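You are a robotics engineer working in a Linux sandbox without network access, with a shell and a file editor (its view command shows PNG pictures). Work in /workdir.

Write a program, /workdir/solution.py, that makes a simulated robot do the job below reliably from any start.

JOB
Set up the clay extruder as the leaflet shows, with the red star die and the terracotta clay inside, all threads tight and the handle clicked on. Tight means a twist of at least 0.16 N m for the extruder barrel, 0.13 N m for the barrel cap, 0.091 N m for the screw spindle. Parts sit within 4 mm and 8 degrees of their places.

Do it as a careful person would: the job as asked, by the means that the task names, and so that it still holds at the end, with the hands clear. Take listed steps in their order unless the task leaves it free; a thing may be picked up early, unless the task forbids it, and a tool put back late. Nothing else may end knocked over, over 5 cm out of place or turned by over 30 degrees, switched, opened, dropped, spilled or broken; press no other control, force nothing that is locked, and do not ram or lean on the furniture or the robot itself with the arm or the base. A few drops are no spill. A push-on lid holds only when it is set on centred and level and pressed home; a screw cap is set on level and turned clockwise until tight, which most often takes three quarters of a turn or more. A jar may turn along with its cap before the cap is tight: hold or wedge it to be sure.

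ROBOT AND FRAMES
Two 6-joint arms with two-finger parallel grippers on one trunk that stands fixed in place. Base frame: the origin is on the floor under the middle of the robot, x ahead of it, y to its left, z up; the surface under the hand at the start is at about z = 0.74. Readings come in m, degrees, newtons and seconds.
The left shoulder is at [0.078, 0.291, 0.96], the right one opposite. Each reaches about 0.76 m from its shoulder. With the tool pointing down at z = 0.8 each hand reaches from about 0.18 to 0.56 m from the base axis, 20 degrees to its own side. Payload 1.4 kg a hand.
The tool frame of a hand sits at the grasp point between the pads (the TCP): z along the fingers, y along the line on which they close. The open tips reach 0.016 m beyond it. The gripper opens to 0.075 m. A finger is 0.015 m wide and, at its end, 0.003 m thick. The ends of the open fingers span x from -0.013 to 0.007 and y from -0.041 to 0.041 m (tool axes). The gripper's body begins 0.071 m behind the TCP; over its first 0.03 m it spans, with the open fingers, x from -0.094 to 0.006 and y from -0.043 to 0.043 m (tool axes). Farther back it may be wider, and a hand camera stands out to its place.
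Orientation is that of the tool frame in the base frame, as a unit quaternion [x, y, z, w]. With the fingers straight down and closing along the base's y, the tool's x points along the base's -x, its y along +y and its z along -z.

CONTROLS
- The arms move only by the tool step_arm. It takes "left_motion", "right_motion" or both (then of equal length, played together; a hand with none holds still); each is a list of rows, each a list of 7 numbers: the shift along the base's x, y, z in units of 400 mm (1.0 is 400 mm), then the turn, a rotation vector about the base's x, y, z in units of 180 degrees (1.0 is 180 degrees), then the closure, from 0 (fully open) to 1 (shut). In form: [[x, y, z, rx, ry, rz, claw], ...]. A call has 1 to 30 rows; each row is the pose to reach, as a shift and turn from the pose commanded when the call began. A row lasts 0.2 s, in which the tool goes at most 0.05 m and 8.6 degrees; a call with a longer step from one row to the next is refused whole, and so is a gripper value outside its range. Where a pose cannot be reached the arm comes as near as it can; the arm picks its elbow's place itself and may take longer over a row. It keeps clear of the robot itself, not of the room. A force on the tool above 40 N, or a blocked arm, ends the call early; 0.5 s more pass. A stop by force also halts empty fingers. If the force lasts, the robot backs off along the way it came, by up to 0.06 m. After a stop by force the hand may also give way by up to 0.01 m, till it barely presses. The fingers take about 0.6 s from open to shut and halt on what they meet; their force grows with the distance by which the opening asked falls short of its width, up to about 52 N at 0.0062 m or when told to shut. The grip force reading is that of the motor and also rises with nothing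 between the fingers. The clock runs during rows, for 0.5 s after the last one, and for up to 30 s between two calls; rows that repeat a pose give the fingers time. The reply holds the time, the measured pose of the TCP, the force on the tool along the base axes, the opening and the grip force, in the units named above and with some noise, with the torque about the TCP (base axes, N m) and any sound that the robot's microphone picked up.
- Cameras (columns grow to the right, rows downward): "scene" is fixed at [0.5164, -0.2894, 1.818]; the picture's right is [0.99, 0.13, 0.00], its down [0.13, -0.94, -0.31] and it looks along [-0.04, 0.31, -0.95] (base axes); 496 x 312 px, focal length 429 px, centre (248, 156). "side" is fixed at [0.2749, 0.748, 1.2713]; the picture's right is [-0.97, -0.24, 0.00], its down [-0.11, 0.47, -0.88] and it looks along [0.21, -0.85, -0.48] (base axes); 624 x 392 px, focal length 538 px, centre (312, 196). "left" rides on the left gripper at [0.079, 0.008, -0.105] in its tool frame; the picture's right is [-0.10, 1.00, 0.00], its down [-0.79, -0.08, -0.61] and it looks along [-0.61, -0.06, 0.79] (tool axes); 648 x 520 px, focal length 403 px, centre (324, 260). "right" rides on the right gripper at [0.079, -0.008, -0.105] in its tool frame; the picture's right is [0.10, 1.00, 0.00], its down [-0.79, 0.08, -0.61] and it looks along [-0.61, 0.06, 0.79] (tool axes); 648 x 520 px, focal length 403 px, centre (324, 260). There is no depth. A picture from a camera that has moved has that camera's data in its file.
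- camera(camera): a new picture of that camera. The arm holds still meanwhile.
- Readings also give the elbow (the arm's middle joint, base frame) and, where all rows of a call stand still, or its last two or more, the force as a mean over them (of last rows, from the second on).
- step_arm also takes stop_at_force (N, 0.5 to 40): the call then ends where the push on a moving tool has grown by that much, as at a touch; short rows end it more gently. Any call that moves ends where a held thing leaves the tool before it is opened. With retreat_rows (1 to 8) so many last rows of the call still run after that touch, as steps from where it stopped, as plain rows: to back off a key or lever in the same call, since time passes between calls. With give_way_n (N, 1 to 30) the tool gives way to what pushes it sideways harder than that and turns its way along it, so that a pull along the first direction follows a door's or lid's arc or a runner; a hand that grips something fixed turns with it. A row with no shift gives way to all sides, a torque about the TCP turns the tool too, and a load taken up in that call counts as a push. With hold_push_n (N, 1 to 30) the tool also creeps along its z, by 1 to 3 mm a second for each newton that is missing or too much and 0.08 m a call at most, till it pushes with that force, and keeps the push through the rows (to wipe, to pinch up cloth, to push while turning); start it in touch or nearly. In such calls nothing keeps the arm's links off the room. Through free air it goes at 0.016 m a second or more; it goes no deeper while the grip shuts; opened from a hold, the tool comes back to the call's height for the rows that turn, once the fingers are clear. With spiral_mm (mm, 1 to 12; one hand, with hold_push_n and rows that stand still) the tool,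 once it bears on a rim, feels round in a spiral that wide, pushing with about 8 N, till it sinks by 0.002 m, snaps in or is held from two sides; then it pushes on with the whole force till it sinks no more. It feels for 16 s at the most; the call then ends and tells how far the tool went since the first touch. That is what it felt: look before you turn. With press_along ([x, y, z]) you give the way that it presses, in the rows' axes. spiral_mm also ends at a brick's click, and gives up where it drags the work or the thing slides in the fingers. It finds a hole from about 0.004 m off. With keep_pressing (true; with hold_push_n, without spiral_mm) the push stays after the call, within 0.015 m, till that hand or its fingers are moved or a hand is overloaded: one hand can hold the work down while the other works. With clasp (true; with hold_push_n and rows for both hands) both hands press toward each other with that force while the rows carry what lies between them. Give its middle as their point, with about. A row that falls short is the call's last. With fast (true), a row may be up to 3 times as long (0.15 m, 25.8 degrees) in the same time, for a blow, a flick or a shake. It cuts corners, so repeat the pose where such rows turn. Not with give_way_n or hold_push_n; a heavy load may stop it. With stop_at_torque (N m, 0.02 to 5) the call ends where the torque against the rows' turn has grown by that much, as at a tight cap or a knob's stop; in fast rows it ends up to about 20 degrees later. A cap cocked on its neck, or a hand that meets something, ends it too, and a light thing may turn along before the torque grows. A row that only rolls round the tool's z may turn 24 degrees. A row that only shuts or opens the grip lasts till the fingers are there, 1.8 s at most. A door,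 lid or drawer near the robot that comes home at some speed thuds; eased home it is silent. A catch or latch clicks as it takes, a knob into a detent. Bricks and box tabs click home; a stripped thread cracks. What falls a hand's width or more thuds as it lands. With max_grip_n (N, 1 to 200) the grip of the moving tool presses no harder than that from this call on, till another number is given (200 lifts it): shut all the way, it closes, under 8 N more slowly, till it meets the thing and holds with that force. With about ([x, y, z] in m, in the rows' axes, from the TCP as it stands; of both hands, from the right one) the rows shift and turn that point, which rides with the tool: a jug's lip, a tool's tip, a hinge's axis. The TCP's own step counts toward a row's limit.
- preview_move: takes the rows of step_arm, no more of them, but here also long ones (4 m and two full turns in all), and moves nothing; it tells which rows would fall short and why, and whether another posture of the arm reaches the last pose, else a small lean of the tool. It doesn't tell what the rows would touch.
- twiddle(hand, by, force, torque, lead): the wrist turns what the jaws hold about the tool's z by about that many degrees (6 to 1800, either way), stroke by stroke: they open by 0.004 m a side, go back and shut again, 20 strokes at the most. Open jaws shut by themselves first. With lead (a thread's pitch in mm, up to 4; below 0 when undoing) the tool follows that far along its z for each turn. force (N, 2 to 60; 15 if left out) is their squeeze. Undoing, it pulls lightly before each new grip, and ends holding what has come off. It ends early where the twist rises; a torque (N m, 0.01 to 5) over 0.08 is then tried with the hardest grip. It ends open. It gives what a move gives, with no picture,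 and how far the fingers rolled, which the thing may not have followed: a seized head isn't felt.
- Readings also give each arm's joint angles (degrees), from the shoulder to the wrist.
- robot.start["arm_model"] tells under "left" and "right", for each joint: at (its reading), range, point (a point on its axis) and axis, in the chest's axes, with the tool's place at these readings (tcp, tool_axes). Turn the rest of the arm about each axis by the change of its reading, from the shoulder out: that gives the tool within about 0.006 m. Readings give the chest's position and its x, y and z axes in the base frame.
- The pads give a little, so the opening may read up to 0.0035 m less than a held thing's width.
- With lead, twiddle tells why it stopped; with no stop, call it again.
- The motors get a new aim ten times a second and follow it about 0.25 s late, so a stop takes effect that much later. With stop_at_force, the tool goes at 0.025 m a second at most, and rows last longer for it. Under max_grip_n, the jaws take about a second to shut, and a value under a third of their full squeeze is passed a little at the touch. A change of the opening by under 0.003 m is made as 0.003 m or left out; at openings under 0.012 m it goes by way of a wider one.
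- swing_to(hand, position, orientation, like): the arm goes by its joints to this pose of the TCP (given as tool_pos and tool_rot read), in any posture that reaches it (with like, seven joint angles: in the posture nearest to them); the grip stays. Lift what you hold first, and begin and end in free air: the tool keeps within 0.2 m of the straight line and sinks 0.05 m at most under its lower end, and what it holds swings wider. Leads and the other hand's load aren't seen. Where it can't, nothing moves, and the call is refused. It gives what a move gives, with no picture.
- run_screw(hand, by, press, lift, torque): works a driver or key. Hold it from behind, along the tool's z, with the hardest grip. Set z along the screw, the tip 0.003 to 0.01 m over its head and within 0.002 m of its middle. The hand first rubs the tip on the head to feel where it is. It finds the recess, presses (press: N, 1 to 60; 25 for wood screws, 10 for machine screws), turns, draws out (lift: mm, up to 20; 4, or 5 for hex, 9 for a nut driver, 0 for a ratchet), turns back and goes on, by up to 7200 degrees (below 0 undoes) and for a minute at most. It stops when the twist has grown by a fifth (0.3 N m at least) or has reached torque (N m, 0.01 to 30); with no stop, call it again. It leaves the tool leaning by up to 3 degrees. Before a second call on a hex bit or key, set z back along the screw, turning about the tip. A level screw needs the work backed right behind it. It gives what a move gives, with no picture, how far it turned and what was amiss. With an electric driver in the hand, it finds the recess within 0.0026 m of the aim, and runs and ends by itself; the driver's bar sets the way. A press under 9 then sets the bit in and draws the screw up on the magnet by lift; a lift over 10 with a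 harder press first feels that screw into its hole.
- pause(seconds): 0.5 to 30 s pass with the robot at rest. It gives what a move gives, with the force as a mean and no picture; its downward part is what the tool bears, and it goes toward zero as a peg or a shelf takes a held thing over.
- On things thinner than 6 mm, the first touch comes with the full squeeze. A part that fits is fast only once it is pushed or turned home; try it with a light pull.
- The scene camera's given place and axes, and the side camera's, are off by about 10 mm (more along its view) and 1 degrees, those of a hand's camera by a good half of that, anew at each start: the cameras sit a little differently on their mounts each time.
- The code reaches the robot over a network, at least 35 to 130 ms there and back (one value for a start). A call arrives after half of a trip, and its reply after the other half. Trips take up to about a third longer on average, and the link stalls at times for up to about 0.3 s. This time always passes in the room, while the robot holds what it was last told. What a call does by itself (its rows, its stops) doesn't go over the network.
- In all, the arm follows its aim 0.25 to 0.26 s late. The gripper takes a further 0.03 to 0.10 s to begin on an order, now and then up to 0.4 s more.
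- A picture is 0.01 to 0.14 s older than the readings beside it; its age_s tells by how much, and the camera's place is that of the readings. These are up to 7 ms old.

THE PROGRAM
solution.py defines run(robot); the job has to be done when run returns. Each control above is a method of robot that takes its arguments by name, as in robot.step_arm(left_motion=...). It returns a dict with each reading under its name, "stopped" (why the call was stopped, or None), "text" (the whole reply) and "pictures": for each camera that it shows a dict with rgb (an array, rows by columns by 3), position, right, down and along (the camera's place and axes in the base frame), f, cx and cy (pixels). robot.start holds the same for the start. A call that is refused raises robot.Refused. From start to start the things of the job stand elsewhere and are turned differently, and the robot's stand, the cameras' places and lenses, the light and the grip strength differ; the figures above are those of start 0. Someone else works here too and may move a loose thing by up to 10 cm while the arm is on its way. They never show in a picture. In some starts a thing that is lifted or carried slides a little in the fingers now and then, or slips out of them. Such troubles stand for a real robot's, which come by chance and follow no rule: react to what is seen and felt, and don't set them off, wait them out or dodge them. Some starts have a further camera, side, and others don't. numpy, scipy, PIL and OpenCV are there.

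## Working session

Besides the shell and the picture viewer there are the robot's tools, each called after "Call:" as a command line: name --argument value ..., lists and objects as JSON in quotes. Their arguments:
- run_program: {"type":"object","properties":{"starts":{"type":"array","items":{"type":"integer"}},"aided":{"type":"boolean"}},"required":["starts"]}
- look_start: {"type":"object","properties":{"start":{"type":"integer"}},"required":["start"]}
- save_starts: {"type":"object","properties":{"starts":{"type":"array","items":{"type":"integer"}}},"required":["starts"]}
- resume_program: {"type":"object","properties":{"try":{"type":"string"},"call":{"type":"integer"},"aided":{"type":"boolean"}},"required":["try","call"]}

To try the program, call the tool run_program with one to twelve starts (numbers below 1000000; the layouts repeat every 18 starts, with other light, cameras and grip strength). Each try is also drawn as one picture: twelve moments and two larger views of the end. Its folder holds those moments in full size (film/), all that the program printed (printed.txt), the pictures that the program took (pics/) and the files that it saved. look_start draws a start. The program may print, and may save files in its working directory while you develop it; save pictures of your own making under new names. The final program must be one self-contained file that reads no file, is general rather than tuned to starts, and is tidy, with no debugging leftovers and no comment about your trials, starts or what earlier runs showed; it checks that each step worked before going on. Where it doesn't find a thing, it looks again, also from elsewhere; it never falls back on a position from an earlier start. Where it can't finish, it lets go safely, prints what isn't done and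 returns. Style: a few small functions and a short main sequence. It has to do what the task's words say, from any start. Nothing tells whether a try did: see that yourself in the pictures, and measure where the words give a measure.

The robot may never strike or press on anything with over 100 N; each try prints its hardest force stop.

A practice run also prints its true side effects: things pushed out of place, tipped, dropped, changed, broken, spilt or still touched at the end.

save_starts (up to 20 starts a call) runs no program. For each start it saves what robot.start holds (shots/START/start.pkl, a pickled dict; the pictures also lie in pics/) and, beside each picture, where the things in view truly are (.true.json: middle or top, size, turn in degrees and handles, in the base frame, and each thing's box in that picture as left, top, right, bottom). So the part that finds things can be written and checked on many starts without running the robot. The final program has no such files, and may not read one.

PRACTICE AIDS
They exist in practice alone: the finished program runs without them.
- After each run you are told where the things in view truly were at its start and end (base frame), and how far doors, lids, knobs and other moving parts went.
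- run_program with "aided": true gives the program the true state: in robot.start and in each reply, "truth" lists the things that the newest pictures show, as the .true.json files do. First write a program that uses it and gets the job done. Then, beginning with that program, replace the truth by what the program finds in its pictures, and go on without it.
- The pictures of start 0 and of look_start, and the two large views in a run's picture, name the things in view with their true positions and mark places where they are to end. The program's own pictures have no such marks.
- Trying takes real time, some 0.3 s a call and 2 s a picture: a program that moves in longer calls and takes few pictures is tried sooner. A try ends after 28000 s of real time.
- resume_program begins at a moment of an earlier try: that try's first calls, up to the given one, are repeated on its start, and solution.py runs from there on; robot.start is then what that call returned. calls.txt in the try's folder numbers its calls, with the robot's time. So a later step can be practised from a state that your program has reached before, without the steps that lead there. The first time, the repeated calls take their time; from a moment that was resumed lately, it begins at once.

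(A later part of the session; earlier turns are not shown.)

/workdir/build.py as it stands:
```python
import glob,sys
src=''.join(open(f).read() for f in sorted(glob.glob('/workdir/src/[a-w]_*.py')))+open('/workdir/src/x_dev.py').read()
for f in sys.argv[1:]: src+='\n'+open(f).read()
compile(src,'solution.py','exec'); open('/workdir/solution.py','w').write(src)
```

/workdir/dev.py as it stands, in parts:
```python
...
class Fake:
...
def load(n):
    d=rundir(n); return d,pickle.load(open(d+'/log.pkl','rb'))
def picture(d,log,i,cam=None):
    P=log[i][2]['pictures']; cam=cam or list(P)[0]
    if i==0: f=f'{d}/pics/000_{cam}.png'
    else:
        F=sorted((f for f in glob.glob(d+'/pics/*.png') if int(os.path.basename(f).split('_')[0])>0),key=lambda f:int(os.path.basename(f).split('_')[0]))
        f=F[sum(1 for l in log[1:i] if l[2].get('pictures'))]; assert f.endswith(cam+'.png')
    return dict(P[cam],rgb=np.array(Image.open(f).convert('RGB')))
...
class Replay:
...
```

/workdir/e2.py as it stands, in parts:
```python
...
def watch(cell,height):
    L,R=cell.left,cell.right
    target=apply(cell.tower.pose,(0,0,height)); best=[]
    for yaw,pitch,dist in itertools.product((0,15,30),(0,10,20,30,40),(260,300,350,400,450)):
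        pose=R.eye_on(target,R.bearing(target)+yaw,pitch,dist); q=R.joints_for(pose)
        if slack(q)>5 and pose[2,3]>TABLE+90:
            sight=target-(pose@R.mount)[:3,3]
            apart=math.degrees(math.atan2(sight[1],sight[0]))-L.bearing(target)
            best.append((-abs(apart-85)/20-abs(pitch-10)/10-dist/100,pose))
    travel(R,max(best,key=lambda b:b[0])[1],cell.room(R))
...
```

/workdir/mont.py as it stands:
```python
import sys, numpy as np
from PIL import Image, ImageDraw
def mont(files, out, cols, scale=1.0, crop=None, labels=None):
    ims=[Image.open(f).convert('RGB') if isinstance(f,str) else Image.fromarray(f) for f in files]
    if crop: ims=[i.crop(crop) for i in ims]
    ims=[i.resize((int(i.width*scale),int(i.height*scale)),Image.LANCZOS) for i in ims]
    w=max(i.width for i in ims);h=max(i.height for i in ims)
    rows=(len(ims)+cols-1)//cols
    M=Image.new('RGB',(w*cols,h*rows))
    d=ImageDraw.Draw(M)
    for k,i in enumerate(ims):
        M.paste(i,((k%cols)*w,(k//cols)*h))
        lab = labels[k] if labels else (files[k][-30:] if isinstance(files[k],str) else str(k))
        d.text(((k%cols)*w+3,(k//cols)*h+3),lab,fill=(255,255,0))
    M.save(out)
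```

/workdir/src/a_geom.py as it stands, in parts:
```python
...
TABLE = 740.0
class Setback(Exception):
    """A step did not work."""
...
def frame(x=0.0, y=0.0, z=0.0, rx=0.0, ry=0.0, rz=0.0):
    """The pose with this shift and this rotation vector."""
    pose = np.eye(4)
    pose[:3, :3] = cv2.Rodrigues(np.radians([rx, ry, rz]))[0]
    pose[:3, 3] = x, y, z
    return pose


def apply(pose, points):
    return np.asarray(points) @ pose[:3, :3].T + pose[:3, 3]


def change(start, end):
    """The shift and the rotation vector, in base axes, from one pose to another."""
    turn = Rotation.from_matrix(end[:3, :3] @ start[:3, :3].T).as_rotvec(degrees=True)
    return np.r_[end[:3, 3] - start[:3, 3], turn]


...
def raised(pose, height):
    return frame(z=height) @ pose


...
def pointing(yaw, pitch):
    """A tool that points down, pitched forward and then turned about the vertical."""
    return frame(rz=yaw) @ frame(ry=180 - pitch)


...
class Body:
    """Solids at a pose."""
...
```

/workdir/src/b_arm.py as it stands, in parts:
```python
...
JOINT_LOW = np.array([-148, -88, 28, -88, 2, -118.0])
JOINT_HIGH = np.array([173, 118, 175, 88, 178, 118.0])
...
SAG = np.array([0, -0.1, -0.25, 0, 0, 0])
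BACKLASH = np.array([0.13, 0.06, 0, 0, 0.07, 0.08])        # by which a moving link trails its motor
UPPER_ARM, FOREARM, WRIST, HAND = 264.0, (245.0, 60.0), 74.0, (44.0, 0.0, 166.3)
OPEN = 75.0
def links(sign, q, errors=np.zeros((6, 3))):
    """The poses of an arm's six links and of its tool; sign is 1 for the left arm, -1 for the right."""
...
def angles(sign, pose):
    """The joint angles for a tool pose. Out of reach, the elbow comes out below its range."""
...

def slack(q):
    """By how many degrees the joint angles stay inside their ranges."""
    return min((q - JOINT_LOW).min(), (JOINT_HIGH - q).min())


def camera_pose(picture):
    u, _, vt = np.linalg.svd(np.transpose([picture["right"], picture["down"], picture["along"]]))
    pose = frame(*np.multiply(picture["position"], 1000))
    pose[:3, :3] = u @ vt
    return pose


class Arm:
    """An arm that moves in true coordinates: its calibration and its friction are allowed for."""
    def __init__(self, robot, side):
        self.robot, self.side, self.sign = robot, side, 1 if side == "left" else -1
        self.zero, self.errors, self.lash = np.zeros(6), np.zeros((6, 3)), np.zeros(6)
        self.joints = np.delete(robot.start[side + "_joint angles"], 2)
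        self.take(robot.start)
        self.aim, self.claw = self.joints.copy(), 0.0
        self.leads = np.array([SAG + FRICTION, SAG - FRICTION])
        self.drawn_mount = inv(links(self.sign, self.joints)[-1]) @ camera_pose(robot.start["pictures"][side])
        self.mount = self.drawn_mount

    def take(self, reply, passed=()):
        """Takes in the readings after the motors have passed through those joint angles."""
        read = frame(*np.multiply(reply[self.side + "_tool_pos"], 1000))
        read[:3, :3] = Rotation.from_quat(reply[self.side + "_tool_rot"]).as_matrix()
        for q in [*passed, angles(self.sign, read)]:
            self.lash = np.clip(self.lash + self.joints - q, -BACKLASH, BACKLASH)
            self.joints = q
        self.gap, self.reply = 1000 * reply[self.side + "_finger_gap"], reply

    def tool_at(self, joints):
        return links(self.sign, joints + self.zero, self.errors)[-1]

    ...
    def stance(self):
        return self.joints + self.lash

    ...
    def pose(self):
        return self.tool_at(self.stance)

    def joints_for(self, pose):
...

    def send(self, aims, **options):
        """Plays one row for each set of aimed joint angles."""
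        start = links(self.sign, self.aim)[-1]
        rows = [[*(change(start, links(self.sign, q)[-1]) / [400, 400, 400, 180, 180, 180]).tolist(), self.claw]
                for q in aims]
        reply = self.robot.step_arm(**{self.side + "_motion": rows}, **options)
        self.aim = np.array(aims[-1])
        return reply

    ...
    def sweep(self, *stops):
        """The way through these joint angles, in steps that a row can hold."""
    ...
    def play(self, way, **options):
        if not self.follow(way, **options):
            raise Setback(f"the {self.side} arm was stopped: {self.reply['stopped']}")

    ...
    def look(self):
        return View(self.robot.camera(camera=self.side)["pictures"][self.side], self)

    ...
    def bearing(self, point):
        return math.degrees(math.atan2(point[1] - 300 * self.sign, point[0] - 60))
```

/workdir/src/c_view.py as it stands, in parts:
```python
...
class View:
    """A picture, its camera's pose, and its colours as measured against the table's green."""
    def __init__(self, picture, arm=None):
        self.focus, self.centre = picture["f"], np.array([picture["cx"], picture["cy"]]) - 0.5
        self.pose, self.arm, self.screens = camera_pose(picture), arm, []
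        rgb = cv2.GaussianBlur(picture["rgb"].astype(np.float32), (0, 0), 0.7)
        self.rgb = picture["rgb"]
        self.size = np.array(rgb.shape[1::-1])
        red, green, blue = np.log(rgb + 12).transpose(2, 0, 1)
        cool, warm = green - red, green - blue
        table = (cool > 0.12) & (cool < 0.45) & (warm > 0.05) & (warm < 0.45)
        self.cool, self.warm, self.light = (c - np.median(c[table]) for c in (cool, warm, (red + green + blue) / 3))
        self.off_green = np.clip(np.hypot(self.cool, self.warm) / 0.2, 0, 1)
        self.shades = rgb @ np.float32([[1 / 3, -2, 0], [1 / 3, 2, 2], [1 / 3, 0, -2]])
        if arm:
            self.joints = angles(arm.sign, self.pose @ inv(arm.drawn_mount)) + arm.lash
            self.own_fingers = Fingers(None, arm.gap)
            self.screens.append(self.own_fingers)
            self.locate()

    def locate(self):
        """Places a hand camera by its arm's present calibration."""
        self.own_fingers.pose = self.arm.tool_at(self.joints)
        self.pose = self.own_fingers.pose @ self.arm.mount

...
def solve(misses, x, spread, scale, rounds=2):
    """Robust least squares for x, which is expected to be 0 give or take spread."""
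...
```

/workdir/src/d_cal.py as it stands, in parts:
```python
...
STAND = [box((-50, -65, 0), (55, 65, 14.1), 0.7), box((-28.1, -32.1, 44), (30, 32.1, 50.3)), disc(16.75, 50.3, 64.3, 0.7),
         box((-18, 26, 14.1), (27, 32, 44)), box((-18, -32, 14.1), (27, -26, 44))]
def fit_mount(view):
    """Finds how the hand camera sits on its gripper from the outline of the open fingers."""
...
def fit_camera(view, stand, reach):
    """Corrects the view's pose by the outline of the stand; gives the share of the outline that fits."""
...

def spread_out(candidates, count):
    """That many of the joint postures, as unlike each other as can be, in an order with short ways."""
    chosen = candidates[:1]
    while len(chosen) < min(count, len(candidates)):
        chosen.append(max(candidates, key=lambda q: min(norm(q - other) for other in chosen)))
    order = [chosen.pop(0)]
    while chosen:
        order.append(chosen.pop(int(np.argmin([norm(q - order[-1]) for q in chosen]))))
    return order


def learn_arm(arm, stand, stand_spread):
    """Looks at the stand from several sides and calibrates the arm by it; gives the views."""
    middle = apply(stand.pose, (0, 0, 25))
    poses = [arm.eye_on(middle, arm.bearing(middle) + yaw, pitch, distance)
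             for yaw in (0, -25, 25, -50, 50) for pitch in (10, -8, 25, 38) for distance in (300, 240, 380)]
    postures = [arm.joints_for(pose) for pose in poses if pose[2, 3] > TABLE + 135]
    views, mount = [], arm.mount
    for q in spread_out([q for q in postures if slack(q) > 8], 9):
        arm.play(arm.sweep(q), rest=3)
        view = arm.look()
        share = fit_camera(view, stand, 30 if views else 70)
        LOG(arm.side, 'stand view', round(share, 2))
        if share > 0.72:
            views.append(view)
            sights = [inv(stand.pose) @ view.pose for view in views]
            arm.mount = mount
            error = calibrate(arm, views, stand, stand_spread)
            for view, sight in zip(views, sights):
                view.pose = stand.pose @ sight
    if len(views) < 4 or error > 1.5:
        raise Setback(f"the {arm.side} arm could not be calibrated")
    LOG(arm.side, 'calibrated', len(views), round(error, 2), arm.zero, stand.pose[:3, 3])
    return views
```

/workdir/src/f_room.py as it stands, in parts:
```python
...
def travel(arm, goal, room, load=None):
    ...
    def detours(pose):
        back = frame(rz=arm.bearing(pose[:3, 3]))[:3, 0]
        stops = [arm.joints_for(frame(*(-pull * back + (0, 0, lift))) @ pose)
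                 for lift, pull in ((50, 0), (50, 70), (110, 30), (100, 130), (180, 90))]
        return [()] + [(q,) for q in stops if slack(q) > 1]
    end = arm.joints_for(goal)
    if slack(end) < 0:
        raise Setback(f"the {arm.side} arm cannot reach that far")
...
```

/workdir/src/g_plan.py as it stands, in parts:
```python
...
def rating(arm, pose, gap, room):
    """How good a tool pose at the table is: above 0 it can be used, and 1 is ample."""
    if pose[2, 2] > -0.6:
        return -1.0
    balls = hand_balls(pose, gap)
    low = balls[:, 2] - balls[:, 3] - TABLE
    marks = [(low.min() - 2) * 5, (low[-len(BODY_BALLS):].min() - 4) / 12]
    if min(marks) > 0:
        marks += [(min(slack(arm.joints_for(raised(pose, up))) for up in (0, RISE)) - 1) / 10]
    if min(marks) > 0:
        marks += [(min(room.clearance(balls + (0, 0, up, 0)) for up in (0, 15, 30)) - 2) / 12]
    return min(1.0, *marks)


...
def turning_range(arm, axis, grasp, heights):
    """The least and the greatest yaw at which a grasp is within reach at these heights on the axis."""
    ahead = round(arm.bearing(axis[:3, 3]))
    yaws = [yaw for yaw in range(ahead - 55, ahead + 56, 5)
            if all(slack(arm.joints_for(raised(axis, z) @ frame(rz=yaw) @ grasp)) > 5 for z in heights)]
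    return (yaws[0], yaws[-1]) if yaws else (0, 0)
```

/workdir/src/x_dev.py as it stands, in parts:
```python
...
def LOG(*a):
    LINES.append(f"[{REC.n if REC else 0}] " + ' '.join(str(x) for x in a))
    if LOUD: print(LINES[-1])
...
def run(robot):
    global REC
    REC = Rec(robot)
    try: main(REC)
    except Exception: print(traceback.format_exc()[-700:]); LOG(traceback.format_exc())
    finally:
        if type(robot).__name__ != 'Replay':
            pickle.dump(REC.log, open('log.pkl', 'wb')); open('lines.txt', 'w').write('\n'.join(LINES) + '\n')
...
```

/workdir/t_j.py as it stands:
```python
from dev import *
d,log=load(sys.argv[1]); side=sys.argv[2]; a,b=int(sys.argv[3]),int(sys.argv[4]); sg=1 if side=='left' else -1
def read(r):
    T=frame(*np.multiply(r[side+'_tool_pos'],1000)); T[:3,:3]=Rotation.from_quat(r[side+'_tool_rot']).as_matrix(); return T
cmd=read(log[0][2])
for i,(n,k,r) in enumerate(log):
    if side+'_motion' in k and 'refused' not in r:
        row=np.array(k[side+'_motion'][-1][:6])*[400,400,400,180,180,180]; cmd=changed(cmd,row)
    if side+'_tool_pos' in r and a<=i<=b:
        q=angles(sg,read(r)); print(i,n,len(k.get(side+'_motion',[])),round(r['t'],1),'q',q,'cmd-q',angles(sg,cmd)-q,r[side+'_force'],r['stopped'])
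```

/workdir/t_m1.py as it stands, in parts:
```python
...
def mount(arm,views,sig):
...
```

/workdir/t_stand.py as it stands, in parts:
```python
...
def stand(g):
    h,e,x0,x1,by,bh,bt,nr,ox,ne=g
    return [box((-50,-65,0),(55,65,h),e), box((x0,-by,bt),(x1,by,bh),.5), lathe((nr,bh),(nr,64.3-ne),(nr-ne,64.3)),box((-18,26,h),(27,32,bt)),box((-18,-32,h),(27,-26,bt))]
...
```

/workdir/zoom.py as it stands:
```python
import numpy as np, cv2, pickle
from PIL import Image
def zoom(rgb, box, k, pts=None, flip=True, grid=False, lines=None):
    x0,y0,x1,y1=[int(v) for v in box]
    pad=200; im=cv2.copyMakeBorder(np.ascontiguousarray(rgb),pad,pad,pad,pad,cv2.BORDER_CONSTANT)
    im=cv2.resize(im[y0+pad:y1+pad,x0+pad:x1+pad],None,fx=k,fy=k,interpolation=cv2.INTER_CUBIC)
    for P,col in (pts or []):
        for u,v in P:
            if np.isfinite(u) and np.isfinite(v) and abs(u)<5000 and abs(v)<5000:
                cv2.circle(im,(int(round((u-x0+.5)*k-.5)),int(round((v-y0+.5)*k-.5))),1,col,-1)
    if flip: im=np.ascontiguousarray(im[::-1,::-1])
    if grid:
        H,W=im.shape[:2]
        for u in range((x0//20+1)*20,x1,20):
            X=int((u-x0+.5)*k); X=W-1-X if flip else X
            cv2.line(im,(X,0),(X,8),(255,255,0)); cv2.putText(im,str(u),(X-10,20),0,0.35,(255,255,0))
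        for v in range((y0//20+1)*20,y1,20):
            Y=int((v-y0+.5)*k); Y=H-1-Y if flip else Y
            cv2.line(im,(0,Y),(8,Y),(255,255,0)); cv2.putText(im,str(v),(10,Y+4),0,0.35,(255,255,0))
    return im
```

Call:
run_program --starts '[8]' --aided true

```text
start 8: the program ran to its end; ended at 71 s after 32 calls; force stops 0; side effects: none; picture: runs/011_start8/film.png
truly, at the start (base frame, m): star die middle [0.629, 0.277, 0.746], turned -128.0 degrees; terracotta clay roll middle [0.346, 0.474, 0.765], turned 73.0 degrees; brass piston middle [0.476, 0.454, 0.751], turned -164.0 degrees; extruder barrel middle [0.286, 0.316, 0.759], turned -114.0 degrees; barrel cap middle [0.448, 0.073, 0.751], turned 119.0 degrees; screw spindle middle [0.588, 0.167, 0.753], turned -178.0 degrees; tee handle middle [0.615, 0.101, 0.752], turned 150.0 degrees; stamper channel middle [0.43, -0.291, 0.762], turned -86.0 degrees; stamper cradle middle [0.445, -0.5, 0.755], turned -90.0 degrees; letter a block middle [0.505, -0.32, 0.754], turned 86.0 degrees; letter e block middle [0.505, -0.26, 0.754], turned -90.0 degrees; square die middle [0.425, 0.48, 0.746], turned -70.0 degrees; extruder stand middle [0.462, 0.3, 0.773], turned -90.0 degrees; strap die middle [0.425, 0.54, 0.746], turned -70.0 degrees; spindle block middle [0.5, 0.175, 0.755], turned -90.0 degrees
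truly, at the end (base frame, m): star die middle [0.629, 0.277, 0.746], turned -128.0 degrees; terracotta clay roll middle [0.346, 0.474, 0.765], turned 73.0 degrees; brass piston middle [0.476, 0.454, 0.751], turned -164.0 degrees; extruder barrel middle [0.286, 0.316, 0.759], turned -114.0 degrees; barrel cap middle [0.448, 0.073, 0.751], turned 119.0 degrees; screw spindle middle [0.588, 0.167, 0.753], turned -178.0 degrees; tee handle middle [0.615, 0.101, 0.752], turned 150.0 degrees; spindle block middle [0.5, 0.175, 0.755], turned -90.0 degrees; extruder stand middle [0.462, 0.3, 0.773], turned -90.0 degrees; square die middle [0.425, 0.48, 0.746], turned -70.0 degrees; strap die middle [0.425, 0.54, 0.746], turned -70.0 degrees; letter e block middle [0.505, -0.26, 0.754], turned -90.0 degrees; stamper channel middle [0.43, -0.291, 0.762], turned -86.0 degrees; extruder leaflet middle [0.791, 0.292, 0.873], turned -85.0 degrees; letter a block middle [0.505, -0.32, 0.754], turned 86.0 degrees
Traceback (most recent call last):
  File "solution.py", line 775, in run
    try: main(REC)
         ~~~~^^^^^
  File "solution.py", line 885, in main
    cell=setup(robot); L,R=cell.left,cell.right
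  File "solution.py", line 797, in setup
    learn_arm(R,cell.tower,[.01,.01,.01]); R.play(R.sweep(R.home))
    ~~~~~~~~~^^^^^^^^^^^^^^^^^^^^^^^^^^^^
  File "solution.py", line 546, in learn_arm
    raise Setback(f"the {arm.side} arm could not be calibrated")
<run_path>.Setback: the right arm could not be calibrated
```

```bash
cd /workdir; cat runs/011_start8/lines.txt | cut -c1-150 | head -40; python3 t_j.py 011 left 14 22
```

```text
[1] right missed [-0.16  0.77  0.14 -0.17  0.07  0.01] run [-9.  -7.1  3.   3.  -0.2 -1.5]
[2] left missed [ 0.38  0.33 -0.07 -0.22  0.09  0.31] run [ 9.   4.5  9.  -9.  -0.7  9. ]
[3] left stand view 0.94
[4] left missed [0.23 0.09 0.33 0.07 0.22 0.12] run [ 9. -9.  9. -9.  9.  9.]
[5] left stand view 0.83
[6] left missed [-0.65  0.89  0.37 -1.08  0.07 -0.55] run [ 9.  -9.   9.   5.4  9.   9. ]
[7] left stand view 0.89
[8] left missed [ 0.02 -0.29 -0.11  0.29  0.16 -0.01] run [ 6.4  9.  -9.   9.   5.1  9. ]
[9] left stand view 0.9
[10] left missed [ 0.51  0.62  0.28 -0.25 -0.49 -0.  ] run [-9.  9. -9.  9. -9. -9.]
[11] left stand view 0.9
[12] left missed [-0.06 -0.26  0.31 -0.04 -0.11 -0.24] run [ 9.   1.8 -1.7  0.5  9.  -9. ]
[13] left stand view 0.86
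[14] left missed [ 0.12  0.7  -0.72  0.28 -0.04  0.45] run [-9.  -9.   9.  -9.  -9.  -1.6]
[15] left stand view 0.81
[16] left missed [-0.03 -0.04 -0.91  0.57 -0.04 -0.17] run [-9.   9.  -9.   8.8 -9.  -9. ]
[17] left stand view 0.92
[18] left missed [ 5.96 -8.26  6.89 -4.57  5.58 14.58] run [ 9. -9.  9. -9.  9.  9.]
[19] left stand view 0.92
[19] left calibrated 9 0.68 [ 0.05 -0.11  0.55  1.89  0.83 -0.06] [459.5 300.  740. ]
[20] left missed [-0.5  -1.22  0.19  0.69 -0.18 -0.96] run [-9.   9.  -9.   9.   8.2  4.9]
[21] right missed [-0.29  0.34 -0.19  0.23  0.19 -0.39] run [ 9.   9.  -9.  -9.  -0.8  9. ]
[22] right stand view 0.89
[23] right missed [-0.04  0.06  0.94 -0.37  0.07 -0.01] run [-0.9 -9.   9.  -3.1 -0.2 -0.9]
[24] right stand view 0.88
[25] right missed [-0.01  0.34 -0.5   0.63  0.17  0.34] run [ 9.  9. -9.  9.  9.  9.]
[26] right stand view 0.84
[27] right missed [ 0.2  -0.98  0.8  -0.26 -0.09 -0.17] run [-4.5  9.  -9.   3.4 -2.2 -3.7]
[28] right stand view 0.85
[29] right missed [ 0.34  1.2  -0.43  0.26 -0.03  0.04] run [-9.   4.7 -9.   5.5 -9.  -9. ]
[30] right stand view 0.9
[31] right missed [ 0.26  0.43 -0.76  0.41 -0.11 -0.06] run [-4.8 -9.   9.  -3.6 -2.7 -4.7]
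[32] right stand view 0.83
[32] Traceback (most recent call last):
  File "solution.py", line 775, in run
    try: main(REC)
         ~~~~^^^^^
  File "solution.py", line 885, in main
    cell=setup(robot); L,R=cell.left,cell.right
  File "solution.py", line 797, in setup
14 step_arm 11 33.3 q [-23.05 -12.33 121.79  52.83  71.72 -45.52] cmd-q [ 0.36  0.99 -0.69  0.05  0.02  0.44] [-2.1, -1.6, -0.9] None
16 step_arm 10 38.1 q [-43.6   12.89 109.2   61.09  52.05 -94.35] cmd-q [ 0.24  0.3  -1.06  0.41  0.01 -0.07] [-1.6, -2.1, -1.1] None
18 step_arm 15 42.5 q [-10.31 -38.87 146.92  40.03  81.75 -17.99] cmd-q [ 6.22 -7.93  6.54 -4.59  5.62 14.64] [1.4, 2.9, 2.4] None
20 step_arm 10 47.8 q [-22.65   1.94 103.75  74.71  90.25 -11.98] cmd-q [ 2.38 -7.29  7.21 -4.98  1.3  10.21] [1.5, 0.5, -0.3] None
21 step_arm 0 53.7 q [-22.77   1.89 103.77  74.68  90.1  -11.99] cmd-q [ 2.5  -7.23  7.19 -4.95  1.44 10.22] [-0.2, -0.2, -1.2] None
```

```bash
cd /workdir; python3 - <<'E'
from dev import *
d,log=load('011')
print(log[18][2]['text'][:900])
exec(open('e2.py').read())
oc=calibrate
def calibrate(arm,views,stand,sp):
    sights=[inv(v.pose)@stand.pose for v in views]
    e=oc(arm,views,stand,sp)
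    if arm.side=='right':
        print('err',e)
        if len(views)>=6:
            for v,s in zip(views,sights): print(change(stand.pose,arm.tool_at(v.joints)@arm.mount@s), norm(s[:3,3]).round())
    return e
LOUD=False
run(Replay('011'))
E
```

```text
t: 42.5
left_tool_pos: [0.2562, 0.3251, 0.9204]
left_tool_rot: [0.084, 0.956, 0.0, 0.283]
left_force: [1.4, 2.9, 2.4]
left_moment: [-0.07, 0.08, -0.12]
left_finger_gap: 0.075
left_gripper_force: 0.0
left_joint angles: [-10.1, -38.9, 0.0, 146.9, 40.1, 81.9, -17.9]
left_elbow: [-0.083, 0.2739, 1.1651]
left hand out of reach, approached as far as the arm can: row 10 (row 10: the arm would meet the robot's body; short by 0.007 m and 3.0 degrees)
right_tool_pos: [0.27, -0.3998, 0.9833]
right_tool_rot: [0.087, 0.996, 0.0, 0.006]
right_force: [-2.1, 0.7, -0.8]
right_moment: [-0.03, 0.01, 0.0]
right_finger_gap: 0.075
right_gripper_force: 0.0
right_joint angles: [-23.1, 0.0, 0.0, 103.7, 75.6, 89.8, -13.1]
right_elbow: [0.078, -0.3081, 1.2241]
left joints allow a turn about the tool's z of: [110.0, 0.0]
chest position: [-0.0001, 0.0, 0.96]
chest axes: [[1.0, 0.0, 0.0], [0.0, 1.0, 0.0], [0.0, 0.0, 
Traceback (most recent call last):
  File "x_dev", line 28, in run
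    f=F[sum(1 for l in log[1:i] if l[2].get('pictures'))]; assert f.endswith(cam+'.png')
     ^^^^
NameError: name 'main' is not defined. Did you mean: 'min'?

[0] Traceback (most recent call last):
  File "x_dev", line 28, in run
    f=F[sum(1 for l in log[1:i] if l[2].get('pictures'))]; assert f.endswith(cam+'.png')
     ^^^^
NameError: name 'main' is not defined. Did you mean: 'min'?
```

```bash
cd /workdir; cat > e4.py <<'E'
def main(robot):
    L=Arm(robot,'left'); R=Arm(robot,'right')
    R.play(R.sweep(R.joints_for(frame(270,-450,980)@pointing(-10,0))))
    def prev(way):
        st=links(1,L.aim)[-1]
        rows=[[*(change(st,links(1,q)[-1])/[400,400,400,180,180,180]).tolist(),0] for q in way]
        try: r=robot.preview_move(left_motion=rows)
        except robot.Refused as e: return 'REF '+str(e)[:100]
        return r['text'][:260].replace('\n',' | ')
    for q1 in (-60,-40,-20,0,20,40,60):
        q0=np.array([q1,0,110,50,90,0.]); L.play(L.sweep(q0))
        LOG(q1,'q2',prev([q0+np.array([0,-2.5,1.5,0,0,0])*k for k in range(1,25)]))
    for y in (400,250,100,0,-100,-200):
        P=frame(350,y,850)@pointing(L.bearing((350,y)),0); L.play(L.sweep(L.joints_for(P)))
        LOG(y,'x',prev([L.joints_for(frame(-10*k)@P) for k in range(1,25)]))
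E
python3 build.py e4.py; cat > rp.py <<'E'
import dev,sys
from dev import *
G=dev.__dict__
exec(open(sys.argv[1]).read(),G)
if len(sys.argv)>3: exec(open(sys.argv[3]).read(),G)
try: G['run'](Replay(sys.argv[2]))
except Done as e: print('done',e)
E
cat > /tmp/p.py <<'E'
oc=calibrate
def calibrate(arm,views,stand,sp):
    sights=[inv(v.pose)@stand.pose for v in views]
    e=oc(arm,views,stand,sp)
    if arm.side=='right':
        print('err',e,arm.zero)
        if len(views)>=6:
            for v,s in zip(views,sights): print(change(stand.pose,arm.tool_at(v.joints)@arm.mount@s), norm(s[:3,3]).round())
    return e
LOUD=False
E
python3 rp.py e2.py 011 /tmp/p.py 2>&1 | head -14
```

```text
err 0.004816012655026373 [ 0.15  0.21  0.15  0.38  0.61 -0.05]
err 0.9188255677634158 [ 2.04  0.82  0.1  -0.31  2.03  1.5 ]
err 1.3378377935371866 [ 0.63  0.73  0.28 -0.18  0.76  0.32]
err 1.962533681881173 [-0.04  1.04 -0.38  0.17  0.61 -0.17]
err 1.9446442154010222 [-0.84  0.89  0.16 -0.32  0.39 -0.78]
err 1.8125080224698757 [-0.76  0.82  0.24 -0.39  0.48 -0.63]
[ 4.97 -3.03  0.74  0.04 -0.27 -0.36] 313.0
[-0.12  0.24 -0.47 -0.07 -0.04 -0.09] 393.0
[ 0.62 -0.38 -0.25 -0.02  0.15 -0.35] 393.0
[-3.93  2.64  0.36  0.09  0.06  0.14] 305.0
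[-0.29 -0.08 -0.99 -0.05  0.03  0.31] 320.0
[0.08 0.18 0.46 0.03 0.03 0.31] 397.0
Traceback (most recent call last):
  File "x_dev", line 28, in run
```

Call:
run_program --starts '[1]' --aided true

```text
start 1: the program ran to its end; ended at 37 s after 27 calls; force stops 0; side effects: none; picture: runs/012_start1/film.png
truly, at the start (base frame, m): star die middle [0.502, -0.171, 0.746], turned -18.0 degrees; terracotta clay roll middle [0.679, 0.133, 0.765], turned 135.0 degrees; brass piston middle [0.582, 0.215, 0.751], turned 153.0 degrees; extruder barrel middle [0.481, 0.344, 0.759], turned 159.0 degrees; barrel cap middle [0.516, -0.096, 0.751], turned 166.0 degrees; screw spindle middle [0.68, -0.121, 0.753], turned -149.0 degrees; tee handle middle [0.45, 0.037, 0.752], turned 65.0 degrees; square die middle [0.525, 0.23, 0.746], turned -70.0 degrees; stamper channel middle [0.53, -0.541, 0.762], turned -86.0 degrees; strap die middle [0.525, 0.29, 0.746], turned -70.0 degrees; extruder stand middle [0.562, 0.05, 0.773], turned -90.0 degrees; letter e block middle [0.605, -0.51, 0.754], turned -90.0 degrees; letter a block middle [0.605, -0.57, 0.754], turned 86.0 degrees; spindle block middle [0.6, -0.075, 0.755], turned -90.0 degrees
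truly, at the end (base frame, m): star die middle [0.502, -0.171, 0.746], turned -18.0 degrees; terracotta clay roll middle [0.679, 0.133, 0.765], turned 135.0 degrees; brass piston middle [0.582, 0.215, 0.751], turned 153.0 degrees; extruder barrel middle [0.481, 0.344, 0.759], turned 159.0 degrees; barrel cap middle [0.516, -0.096, 0.751], turned 166.0 degrees; screw spindle middle [0.68, -0.121, 0.753], turned -149.0 degrees; tee handle middle [0.45, 0.037, 0.752], turned 65.0 degrees; spindle block middle [0.6, -0.075, 0.755], turned -90.0 degrees; extruder stand middle [0.562, 0.05, 0.773], turned -90.0 degrees; stamper channel middle [0.53, -0.541, 0.762], turned -86.0 degrees; letter e block middle [0.605, -0.51, 0.754], turned -90.0 degrees; square die middle [0.525, 0.23, 0.746], turned -70.0 degrees; letter a block middle [0.605, -0.57, 0.754], turned 86.0 degrees
```

```bash
cd /workdir; grep -v missed runs/012_start1/lines.txt | cut -c1-300
```

```text
[3] -60 q2 left hand would fall short: row 20, 21, 22, 23, 24 (row 20: the arm would meet the robot's body; short by 0.007 m and 1.0 degrees; no clear posture reaches the last pose from here; it does with the tool turned by [-26.0, -3.0, -15.0] degrees about the base axe
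[5] -40 q2 left hand would fall short: row 20, 21, 22, 23, 24 (row 20: the arm would meet the robot's body; short by 0.006 m and 1.0 degrees; no clear posture reaches the last pose from here; it does with the tool turned by [-25.0, 6.0, -15.0] degrees about the base axes
[7] -20 q2 left hand would fall short: row 20, 21, 22, 23, 24 (row 20: the arm would meet the robot's body; short by 0.006 m and 1.0 degrees; no clear posture reaches the last pose from here; it does with the tool turned by [-22.0, 15.0, -15.0] degrees about the base axe
[9] 0 q2 left hand would fall short: row 20, 21, 22, 23, 24 (row 20: the arm would meet the robot's body; short by 0.006 m and 1.0 degrees; no clear posture reaches the last pose from here; it does with the tool turned by [-15.0, 21.0, -15.0] degrees about the base axe
[11] 20 q2 left hand would fall short: row 20, 21, 22, 23, 24 (row 20: the arm would meet the robot's body; short by 0.006 m and 1.0 degrees; no clear posture reaches the last pose from here; it does with the tool turned by [-7.0, 25.0, -15.0] degrees about the base axes
[13] 40 q2 left hand would fall short: row 20, 21, 22, 23, 24 (row 20: the arm would meet the robot's body; short by 0.006 m and 1.0 degrees; no clear posture reaches the last pose from here; it does with the tool turned by [2.0, 26.0, -15.0] degrees about the base axes)
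[15] 60 q2 left hand would fall short: row 20, 21, 22, 23, 24 (row 20: the arm would meet the robot's body; short by 0.006 m and 1.0 degrees; no clear posture reaches the last pose from here; it does with the tool turned by [11.0, 24.0, -15.0] degrees about the base axes
[17] 400 x left hand would fall short: row 18, 19, 20, 21, 22, 23, 24 (row 18: the arm would meet the robot's body; short by 0.004 m and 0.0 degrees; no clear posture reaches the last pose from here)
[19] 250 x left hand would fall short: row 14, 15, 16, 17, 18, 19, 20, 21, 22, 23, 24 (row 14: the arm would meet the robot's body; short by 0.009 m and 0.0 degrees; no clear posture reaches the last pose from here)
[21] 100 x left hand would fall short: row 16, 17, 18, 19, 20, 21, 22, 23, 24 (row 16: the arm would meet the robot's body; short by 0.004 m and 0.0 degrees; no clear posture reaches the last pose from here)
[23] 0 x left hand would fall short: row 16, 17, 18, 19, 20, 21, 22, 23, 24 (row 16: the arm would meet the robot's body; short by 0.01 m and 0.0 degrees; no clear posture reaches the last pose from here)
[25] -100 x left hand would fall short: row 16, 17, 18, 19, 20, 21, 22, 23, 24 (row 16: the arm would meet the robot's body; short by 0.013 m and 0.0 degrees; no clear posture reaches the last pose from here)
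[27] -200 x left hand would fall short: row 13, 14, 15, 16, 17, 18, 19, 20, 21, 22, 23, 24 (row 13: the arm would meet the robot's body; short by 0.003 m and 0.0 degrees; no clear posture reaches the last pose from here)
```

```bash
cd /workdir; python3 - <<'E'
s=open('src/b_arm.py').read()
s=s.replace("BACKLASH = np.array([0.13, 0.06, 0, 0, 0.07, 0.08])        # by which a moving link trails its motor\n","BACKLASH = np.array([0.15, 0.06, 0.02, 0.02, 0.07, 0.08])  # by which a moving link trails its motor\n")
s=s.replace("        self.zero, self.errors, self.lash = np.zeros(6), np.zeros((6, 3)), np.zeros(6)\n","        self.zero, self.errors = np.zeros(6), np.zeros((6, 3))\n        self.backlash, self.trailing = BACKLASH, np.zeros(6)\n")
s=s.replace("            self.lash = np.clip(self.lash + self.joints - q, -BACKLASH, BACKLASH)\n","            self.trailing = np.clip(self.trailing + (self.joints - q) / np.maximum(self.backlash, 0.15), -1, 1)\n")
s=s.replace("return self.joints + self.lash","return self.joints + self.trailing * self.backlash")
a=s.index("def slack(q)"); b=s.index("def camera_pose")
s=s[:a]+s[b:]
s=s.replace('''    def send(self''','''    def slack(self, pose):
        """By about how many degrees a tool pose stays inside the joints' ranges and off the robot's own body."""
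        q = angles(self.sign, pose) - self.zero
        x, y, _ = apply(pose, self.mount[:3, 3])
        return min((q - JOINT_LOW).min(), (JOINT_HIGH - q).min(), (math.hypot(x - 60, max(abs(y) - 300, 0)) - 100) / 3)

    def send(self''')
open('src/b_arm.py','w').write(s)
s=open('src/c_view.py').read()
s=s.replace("self.joints = angles(arm.sign, self.pose @ inv(arm.drawn_mount)) + arm.lash","self.joints, self.trailing = angles(arm.sign, self.pose @ inv(arm.drawn_mount)), arm.trailing")
s=s.replace("self.own_fingers.pose = self.arm.tool_at(self.joints)\n","self.own_fingers.pose = self.arm.tool_at(self.joints + self.trailing * self.arm.backlash)\n")
open('src/c_view.py','w').write(s)
s=open('src/d_cal.py').read()
a=s.index("def calibrate"); b=s.index("def spread_out")
s=s[:a]+'''def calibrate(arm, sights, stand, stand_spread):
    """Fits the arm's zeros, link errors, backlash and camera mount to (view, the stand's pose in its camera)."""
    mount, place = arm.mount, stand.pose

    def misses(x):
        arm.zero, arm.errors, arm.backlash = x[:6], x[6:24].reshape(6, 3), BACKLASH + x[24:30]
        arm.mount, stand.pose = frame(*x[30:36]) @ mount, place @ frame(x[36], x[37], rz=x[38])
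        for view, _ in sights:
            view.locate()
        return np.concatenate([change(stand.pose, view.pose @ sight) / np.repeat([0.4, 0.12], 3) for view, sight in sights])
    spread = np.r_[[0.8] * 3, [2.5] * 3, [3] * 18, BSP, [0.7] * 3, [0.3] * 3, stand_spread]
    x = solve(misses, solve(misses, np.zeros(39), spread, 100), spread, 3, 3)
    return np.sqrt((misses(x).reshape(-1, 6)[:, :3] ** 2).mean()) * 0.4
BSP=[.1]*6


'''+s[b:]
a=s.index("    postures = [arm")
s=s[:a]+'''    postures = [arm.joints_for(pose) for pose in poses if pose[2, 3] > TABLE + 135 and arm.slack(pose) > 8]
    sights, mount = [], arm.mount
    for q in spread_out(postures, 9):
        arm.play(arm.sweep(q), rest=3)
        view = arm.look()
        share = fit_camera(view, stand, 30 if sights else 70)
        LOG(arm.side, 'stand view', round(share, 2))
        if share > 0.72:
            sights.append((view, inv(view.pose) @ stand.pose))
            arm.mount = mount
            error = calibrate(arm, sights, stand, stand_spread)
    if len(sights) < 3 or error > 3:
        raise Setback(f"the {arm.side} arm could not be calibrated")
    LOG(arm.side, 'calibrated', len(sights), round(error, 2), arm.zero, 'lash', arm.backlash, stand.pose[:3, 3])
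    return [view for view, _ in sights]


'''
open('src/d_cal.py','w').write(s)
s=open('src/f_room.py').read()
s=s.replace('''        stops = [arm.joints_for(frame(*(-pull * back + (0, 0, lift))) @ pose)
                 for lift, pull in ((50, 0), (50, 70), (110, 30), (100, 130), (180, 90))]
        return [()] + [(q,) for q in stops if slack(q) > 1]
    end = arm.joints_for(goal)
    if slack(end) < 0:''','''        stops = [frame(*(-pull * back + (0, 0, lift))) @ pose
                 for lift, pull in ((50, 0), (50, 70), (110, 30), (100, 130), (180, 90))]
        return [()] + [(arm.joints_for(stop),) for stop in stops if arm.slack(stop) > 1]
    end = arm.joints_for(goal)
    if arm.slack(goal) < 0:''')
open('src/f_room.py','w').write(s)
s=open('src/g_plan.py').read()
s=s.replace("slack(arm.joints_for(raised(pose, up)))","arm.slack(raised(pose, up))").replace("slack(arm.joints_for(raised(axis, z) @ frame(rz=yaw) @ grasp))","arm.slack(raised(axis, z) @ frame(rz=yaw) @ grasp)")
open('src/g_plan.py','w').write(s)
s=open('e2.py').read()
s=s.replace("if slack(q)>5","if R.slack(pose)>5")
open('e2.py','w').write(s)
E
cat > t_cal.py <<'E'
import dev
from dev import *
# calibrate from logs, whatever poses were visited
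for rn,nl in (('008_start4',0),('008_start6',0),('009',0),('011',0)):
    d,log=load(rn); rp=Replay(rn); st=rp.start
    c=np.array([t for t in st['truth'] if t['name']=='extruder stand'][0]['centre'])*1000
    for side in ('left','right'):
        arm=Arm(Fake(st),side); fit_mount(View(st['pictures'][side],arm)); mount=arm.mount
        stand=Body(STAND,frame(c[0]-2.5,c[1],TABLE)); sights=[]; dev.BSP=[.1]*6
        for i,(n,k,r) in enumerate(log[:40]):
            if n=='step_arm': arm.take(r)
            if n=='camera' and k['camera']==side and len(sights)<9 and not (rn=='009' and i>33):
                v=View(picture(d,log,i),arm)
                if fit_camera(v,stand,30 if sights else 70)>.72:
                    sights.append((v,inv(v.pose)@stand.pose)); arm.mount=mount; e=calibrate(arm,sights,stand,[.01]*3)
        print(rn,side,len(sights),round(e,2),arm.backlash,end='  ')
        dev.BSP=[.001]*6; arm.mount=mount; print('fixed',round(calibrate(arm,sights,stand,[.01]*3),2))
E
python3 t_cal.py
```

```text
008_start4 left 9 0.22 [ 0.03  0.06  0.05  0.04 -0.05  0.03]  fixed 0.48
008_start4 right 9 0.37 [ 0.09  0.07  0.05  0.01 -0.02  0.06]  fixed 0.46
008_start6 left 8 0.3 [ 0.08  0.11  0.1   0.13  0.05 -0.01]  fixed 0.46
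008_start6 right 9 0.42 [0.1  0.04 0.02 0.03 0.07 0.09]  fixed 0.46
009 left 9 0.36 [ 0.09  0.04 -0.05  0.12  0.1   0.1 ]  fixed 0.59
009 right 6 0.62 [-0.02  0.07  0.07  0.02  0.03  0.1 ]  fixed 1.05
011 left 9 0.44 [ 0.03 -0.03 -0.06  0.08  0.01  0.07]  fixed 0.68
011 right 6 0.49 [-0.17  0.05  0.06  0.04 -0.06  0.04]  fixed 1.9
```

```bash
cd /workdir; sed -i 's/BACKLASH = np.array(\[0.15, 0.06, 0.02, 0.02, 0.07, 0.08\])/BACKLASH = np.array([0.06, 0.05, 0.03, 0.05, 0.04, 0.06])/' src/b_arm.py; sed -i 's/\[3\] \* 18, BSP,/[3] * 18, [0.08] * 6,/; /^BSP=/d' src/d_cal.py; python3 build.py e2.py; cat > lg.sh <<'E'
#!/bin/bash
# lg.sh run [from-call] : log without the joint chatter
d=$(ls -d /workdir/runs/$1* | tail -1)
awk -v n=${2:-0} '{k=$1; gsub(/[\[\]]/,"",k); if (k ~ /^[0-9]+$/) c=k+0; if (c>=n) print}' $d/lines.txt | grep -v -E "${3:- missed |clutter|stand view}" | sed -E 's/np\.float64//g; s/  +/ /g; s/\[ /[/g' | cut -c1-${W:-230}
E
chmod +x lg.sh
```

```text
(no output)
```

Call:
run_program --starts '[8]' --aided true

```text
start 8: the program ran to its end; ended at 176 s after 85 calls; force stops 0; side effects: ex barrel is still touched; picture: runs/013_start8/film.png
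truly, at the start (base frame, m): star die middle [0.629, 0.277, 0.746], turned -128.0 degrees; terracotta clay roll middle [0.346, 0.474, 0.765], turned 73.0 degrees; brass piston middle [0.476, 0.454, 0.751], turned -164.0 degrees; extruder barrel middle [0.286, 0.316, 0.759], turned -114.0 degrees; barrel cap middle [0.448, 0.073, 0.751], turned 119.0 degrees; screw spindle middle [0.588, 0.167, 0.753], turned -178.0 degrees; tee handle middle [0.615, 0.101, 0.752], turned 150.0 degrees; stamper channel middle [0.43, -0.291, 0.762], turned -86.0 degrees; stamper cradle middle [0.445, -0.5, 0.755], turned -90.0 degrees; letter a block middle [0.505, -0.32, 0.754], turned 86.0 degrees; letter e block middle [0.505, -0.26, 0.754], turned -90.0 degrees; square die middle [0.425, 0.48, 0.746], turned -70.0 degrees; extruder stand middle [0.462, 0.3, 0.773], turned -90.0 degrees; strap die middle [0.425, 0.54, 0.746], turned -70.0 degrees; spindle block middle [0.5, 0.175, 0.755], turned -90.0 degrees
truly, at the end (base frame, m): star die middle [0.459, 0.3, 0.808], turned -98.0 degrees; terracotta clay roll middle [0.346, 0.474, 0.765], turned 73.0 degrees; brass piston middle [0.476, 0.454, 0.751], turned -164.0 degrees; extruder barrel middle [0.462, 0.301, 0.884], turned -142.0 degrees; barrel cap middle [0.448, 0.073, 0.751], turned 119.0 degrees; screw spindle middle [0.588, 0.167, 0.753], turned -178.0 degrees; tee handle middle [0.615, 0.101, 0.752], turned 150.0 degrees; extruder stand middle [0.463, 0.3, 0.773], turned -90.0 degrees; spindle block middle [0.5, 0.175, 0.755], turned -90.0 degrees; square die middle [0.425, 0.48, 0.746], turned -70.0 degrees; strap die middle [0.425, 0.54, 0.746], turned -70.0 degrees; extruder leaflet middle [0.791, 0.292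, 0.873], turned -85.0 degrees; letter e block middle [0.505, -0.26, 0.754], turned -90.0 degrees
```

```bash
cd /workdir; ./lg.sh 013 33
```

```text
[34] pregrasp fit [(1.0)] [5.23 -2.07 0.33 0. 0. -0.84]
[35] miss [-2.76 1.43 -0.9 -0. 0.36 -0.37]
[36] miss [5.86 2.67 11.14 0.19 -1.44 0.03]
[36] settle [-6.15 -2.71 -6.73 -0.1 0.72 -0.01] 9.54
[37] settle [0.39 -0.21 0.57 0.21 0.38 0.08] 0.85
[37] miss [-0.54 0.32 -1. -0.43 -0.75 -0.26]
[38] gap 24.7 16.6 [-0.54 0.54 -1. -0.43 -0.75 -0.26]
[38] held vs nominal [-0.78 -0.19 -0.67 -0.12 0.87 -0.23]
[40] held fit [(0.9824561403508771)] [1.27 -0.39 0.69 0.17 1.65 -0.05] gap 24.7
[40] TRUTH die [627. 279. 780.] -128.0 2 model [632.28 276.34 779.7 ]
[44] gauge [1. 0.88 0.89 0.84] held change [0.96 1.44 0.17 0.08 0.29 -0.07] hand [-1.21 1.05 -0.3 -0.03 0.39 0.04] part rel [-0.46 2.32 87.72] tilt [0.04 0.24]
[44] TRUTH die [460. 302. 836.] -100.0 1 model [459.04 302.35 834.22]
[45] rel [-2.4 0.8 70.8 0.5 0.1 0.3]
[47] gauge [1. 0.89 1. 0.82] held change [-0.57 0.74 -0.32 -0.1 -0.08 -0.17] hand [-0.94 1.75 0.29 -0.06 0.29 0.15] part rel [-2. 1.53 71.33] tilt [0.44 0.04]
[47] TRUTH die [458. 302. 819.] -100.0 1 model [457.55 301.54 817.83]
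[47] settle [4.79 -1.53 -0.31 0.02 -0.68 -0.1 ] 5.09
[48] settle [0.05 0.1 0.53 0.43 -0.37 -0.58] 0.97
[48] rel [1.6 -0.1 68.5 -0.2 0.9 1.9]
[49] rel 62.3 [-0.6 0.1 61.9 0.7 0.9 1.9]
[49] F [-3.6, -0.4, 2.2] M [0.01, 0.05, -0.04] gap 24.7 None {}
[50] rel 59.3 [-1.2 -0.1 59.8 1.1 0.9 1.9]
[50] F [-4.9, 0.9, 2.9] M [-0.01, 0.03, -0.04] gap 24.7 None {}
[51] rel 56.3 [-1.1 -0.3 59.7 1.1 0.9 1.9]
[51] F [-2.9, 0.1, 5.2] M [-0.02, 0.13, -0.05] gap 24.7 None {}
[53] gauge [1. 0.89 0.47 0.81] held change [-0.5 0.37 -0.54 0.48 -1.48 -0.39] hand [-1.02 1.86 1.19 -0.01 0.23 0.09] part rel [-0.95 0.09 60.36] tilt [-0.44 1.42]
[53] TRUTH die [459. 300. 809.] -98.0 0 model [458.5 300.25 806.86]
[57] TRUTH die [459. 300. 808.] -98.0 0 model [458.5 300.25 806.86]
[58] choices 16
[58] pick barrel left 1.0 60 56 0
[61] pregrasp fit [(0.9571428571428572)] [-4.23 -0.55 -2.47 0. -0. -0.15]
[62] miss [-1.73 0.4 -1.22 0.16 0.29 -0.11]
[63] miss [-1.19 -0.05 -1.17 0.13 0.26 -0.11]
[63] settle [1.21 0.04 0.7 -0.07 -0.13 0.03] 1.41
[64] settle [0.88 0.02 0.66 -0.11 -0.21 0.18] 1.13
[64] miss [-0.87 -0.02 -1.1 0.22 0.42 -0.59]
[65] gap 29.2 37.4 [-0.49 0.48 -0.96 0.22 0.55 -0.42]
[65] held vs nominal [0.38 0.2 -0.95 -0.25 0.03 -0.68]
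[67] held fit [(0.8629441624365483)] [-0.64 -0.16 -0.85 -0.16 1.21 0.09] gap 29.2
[67] TRUTH barrel [288. 315. 809.] -156.0 95 model [283.58 313.74 805.81]
[67] range -55 55
[71] gauge [0.87 1. 0.8 0.79] held change [0.43 -1.65 1.91 -0.12 -1.26 -0.06] hand [1.71 -1.36 -0.99 0.08 -0.07 -0.01] part rel [-0.88 0.98 92.25] tilt [0.07 -0.86]
[71] TRUTH barrel [459. 301. 880.] -142.0 1 model [458.68 300.27 879.74]
[72] rel [-0.6 1.2 92.5 -0. -0.9 35.2]
[74] gauge [0.79 1. 0.79 0.83] held change [1.01 0.2 -0.39 -0.12 1.6 -0.09] hand [1.18 -1.36 -1.26 -0.05 -0.13 -0.01] part rel [-1.38 0.88 91.77] tilt [1.27 0.05]
[74] TRUTH barrel [459. 301. 880.] -142.0 1 model [459.17 300.92 879.25]
[74] settle [7.29 -2.4 -3.38 -0.1 -1.1 -0.07] 8.46
[75] settle [7.13 -2.22 -3.32 -0.07 -1.01 -0.06] 8.24
[76] settle [7.27 -2.17 -3.35 -0.05 -1.09 -0.06] 8.36
[77] settle [7.27 -2.17 -3.35 -0.05 -1.09 -0.06] 8.36
[78] settle [7.27 -2.17 -3.35 -0.05 -1.09 -0.06] 8.36
[79] settle [7.24 -2.16 -3.31 -0.05 -1.09 -0.06] 8.32
[80] settle [7.24 -2.16 -3.31 -0.05 -1.09 -0.06] 8.32
[81] rel [-1.4 0.7 91.5 1.2 0.1 35.2]
[82] rel [-1.5 0.6 91.7 1.2 0.1 35.2]
[83] rel 62 [3.1 1. 96.7 0.4 -0.9 34.7]
[83] F [4.2, 0.0, -0.5] M [-0.11, 0.06, -0.03] gap 29.2 None {}
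[85] gauge [0.76 0. 0.8 0.79] held change [0.76 -0.04 -0.31 0.02 0.44 -0.23] hand [0.53 -1.61 -1.65 -0.1 -0.27 -0.02] part rel [2.61 0.65 96.19] tilt [0.61 -0.51]
[85] TRUTH barrel [463. 301. 884.] -142.0 2 model [462.61 300.22 883.69]
[85] END
```

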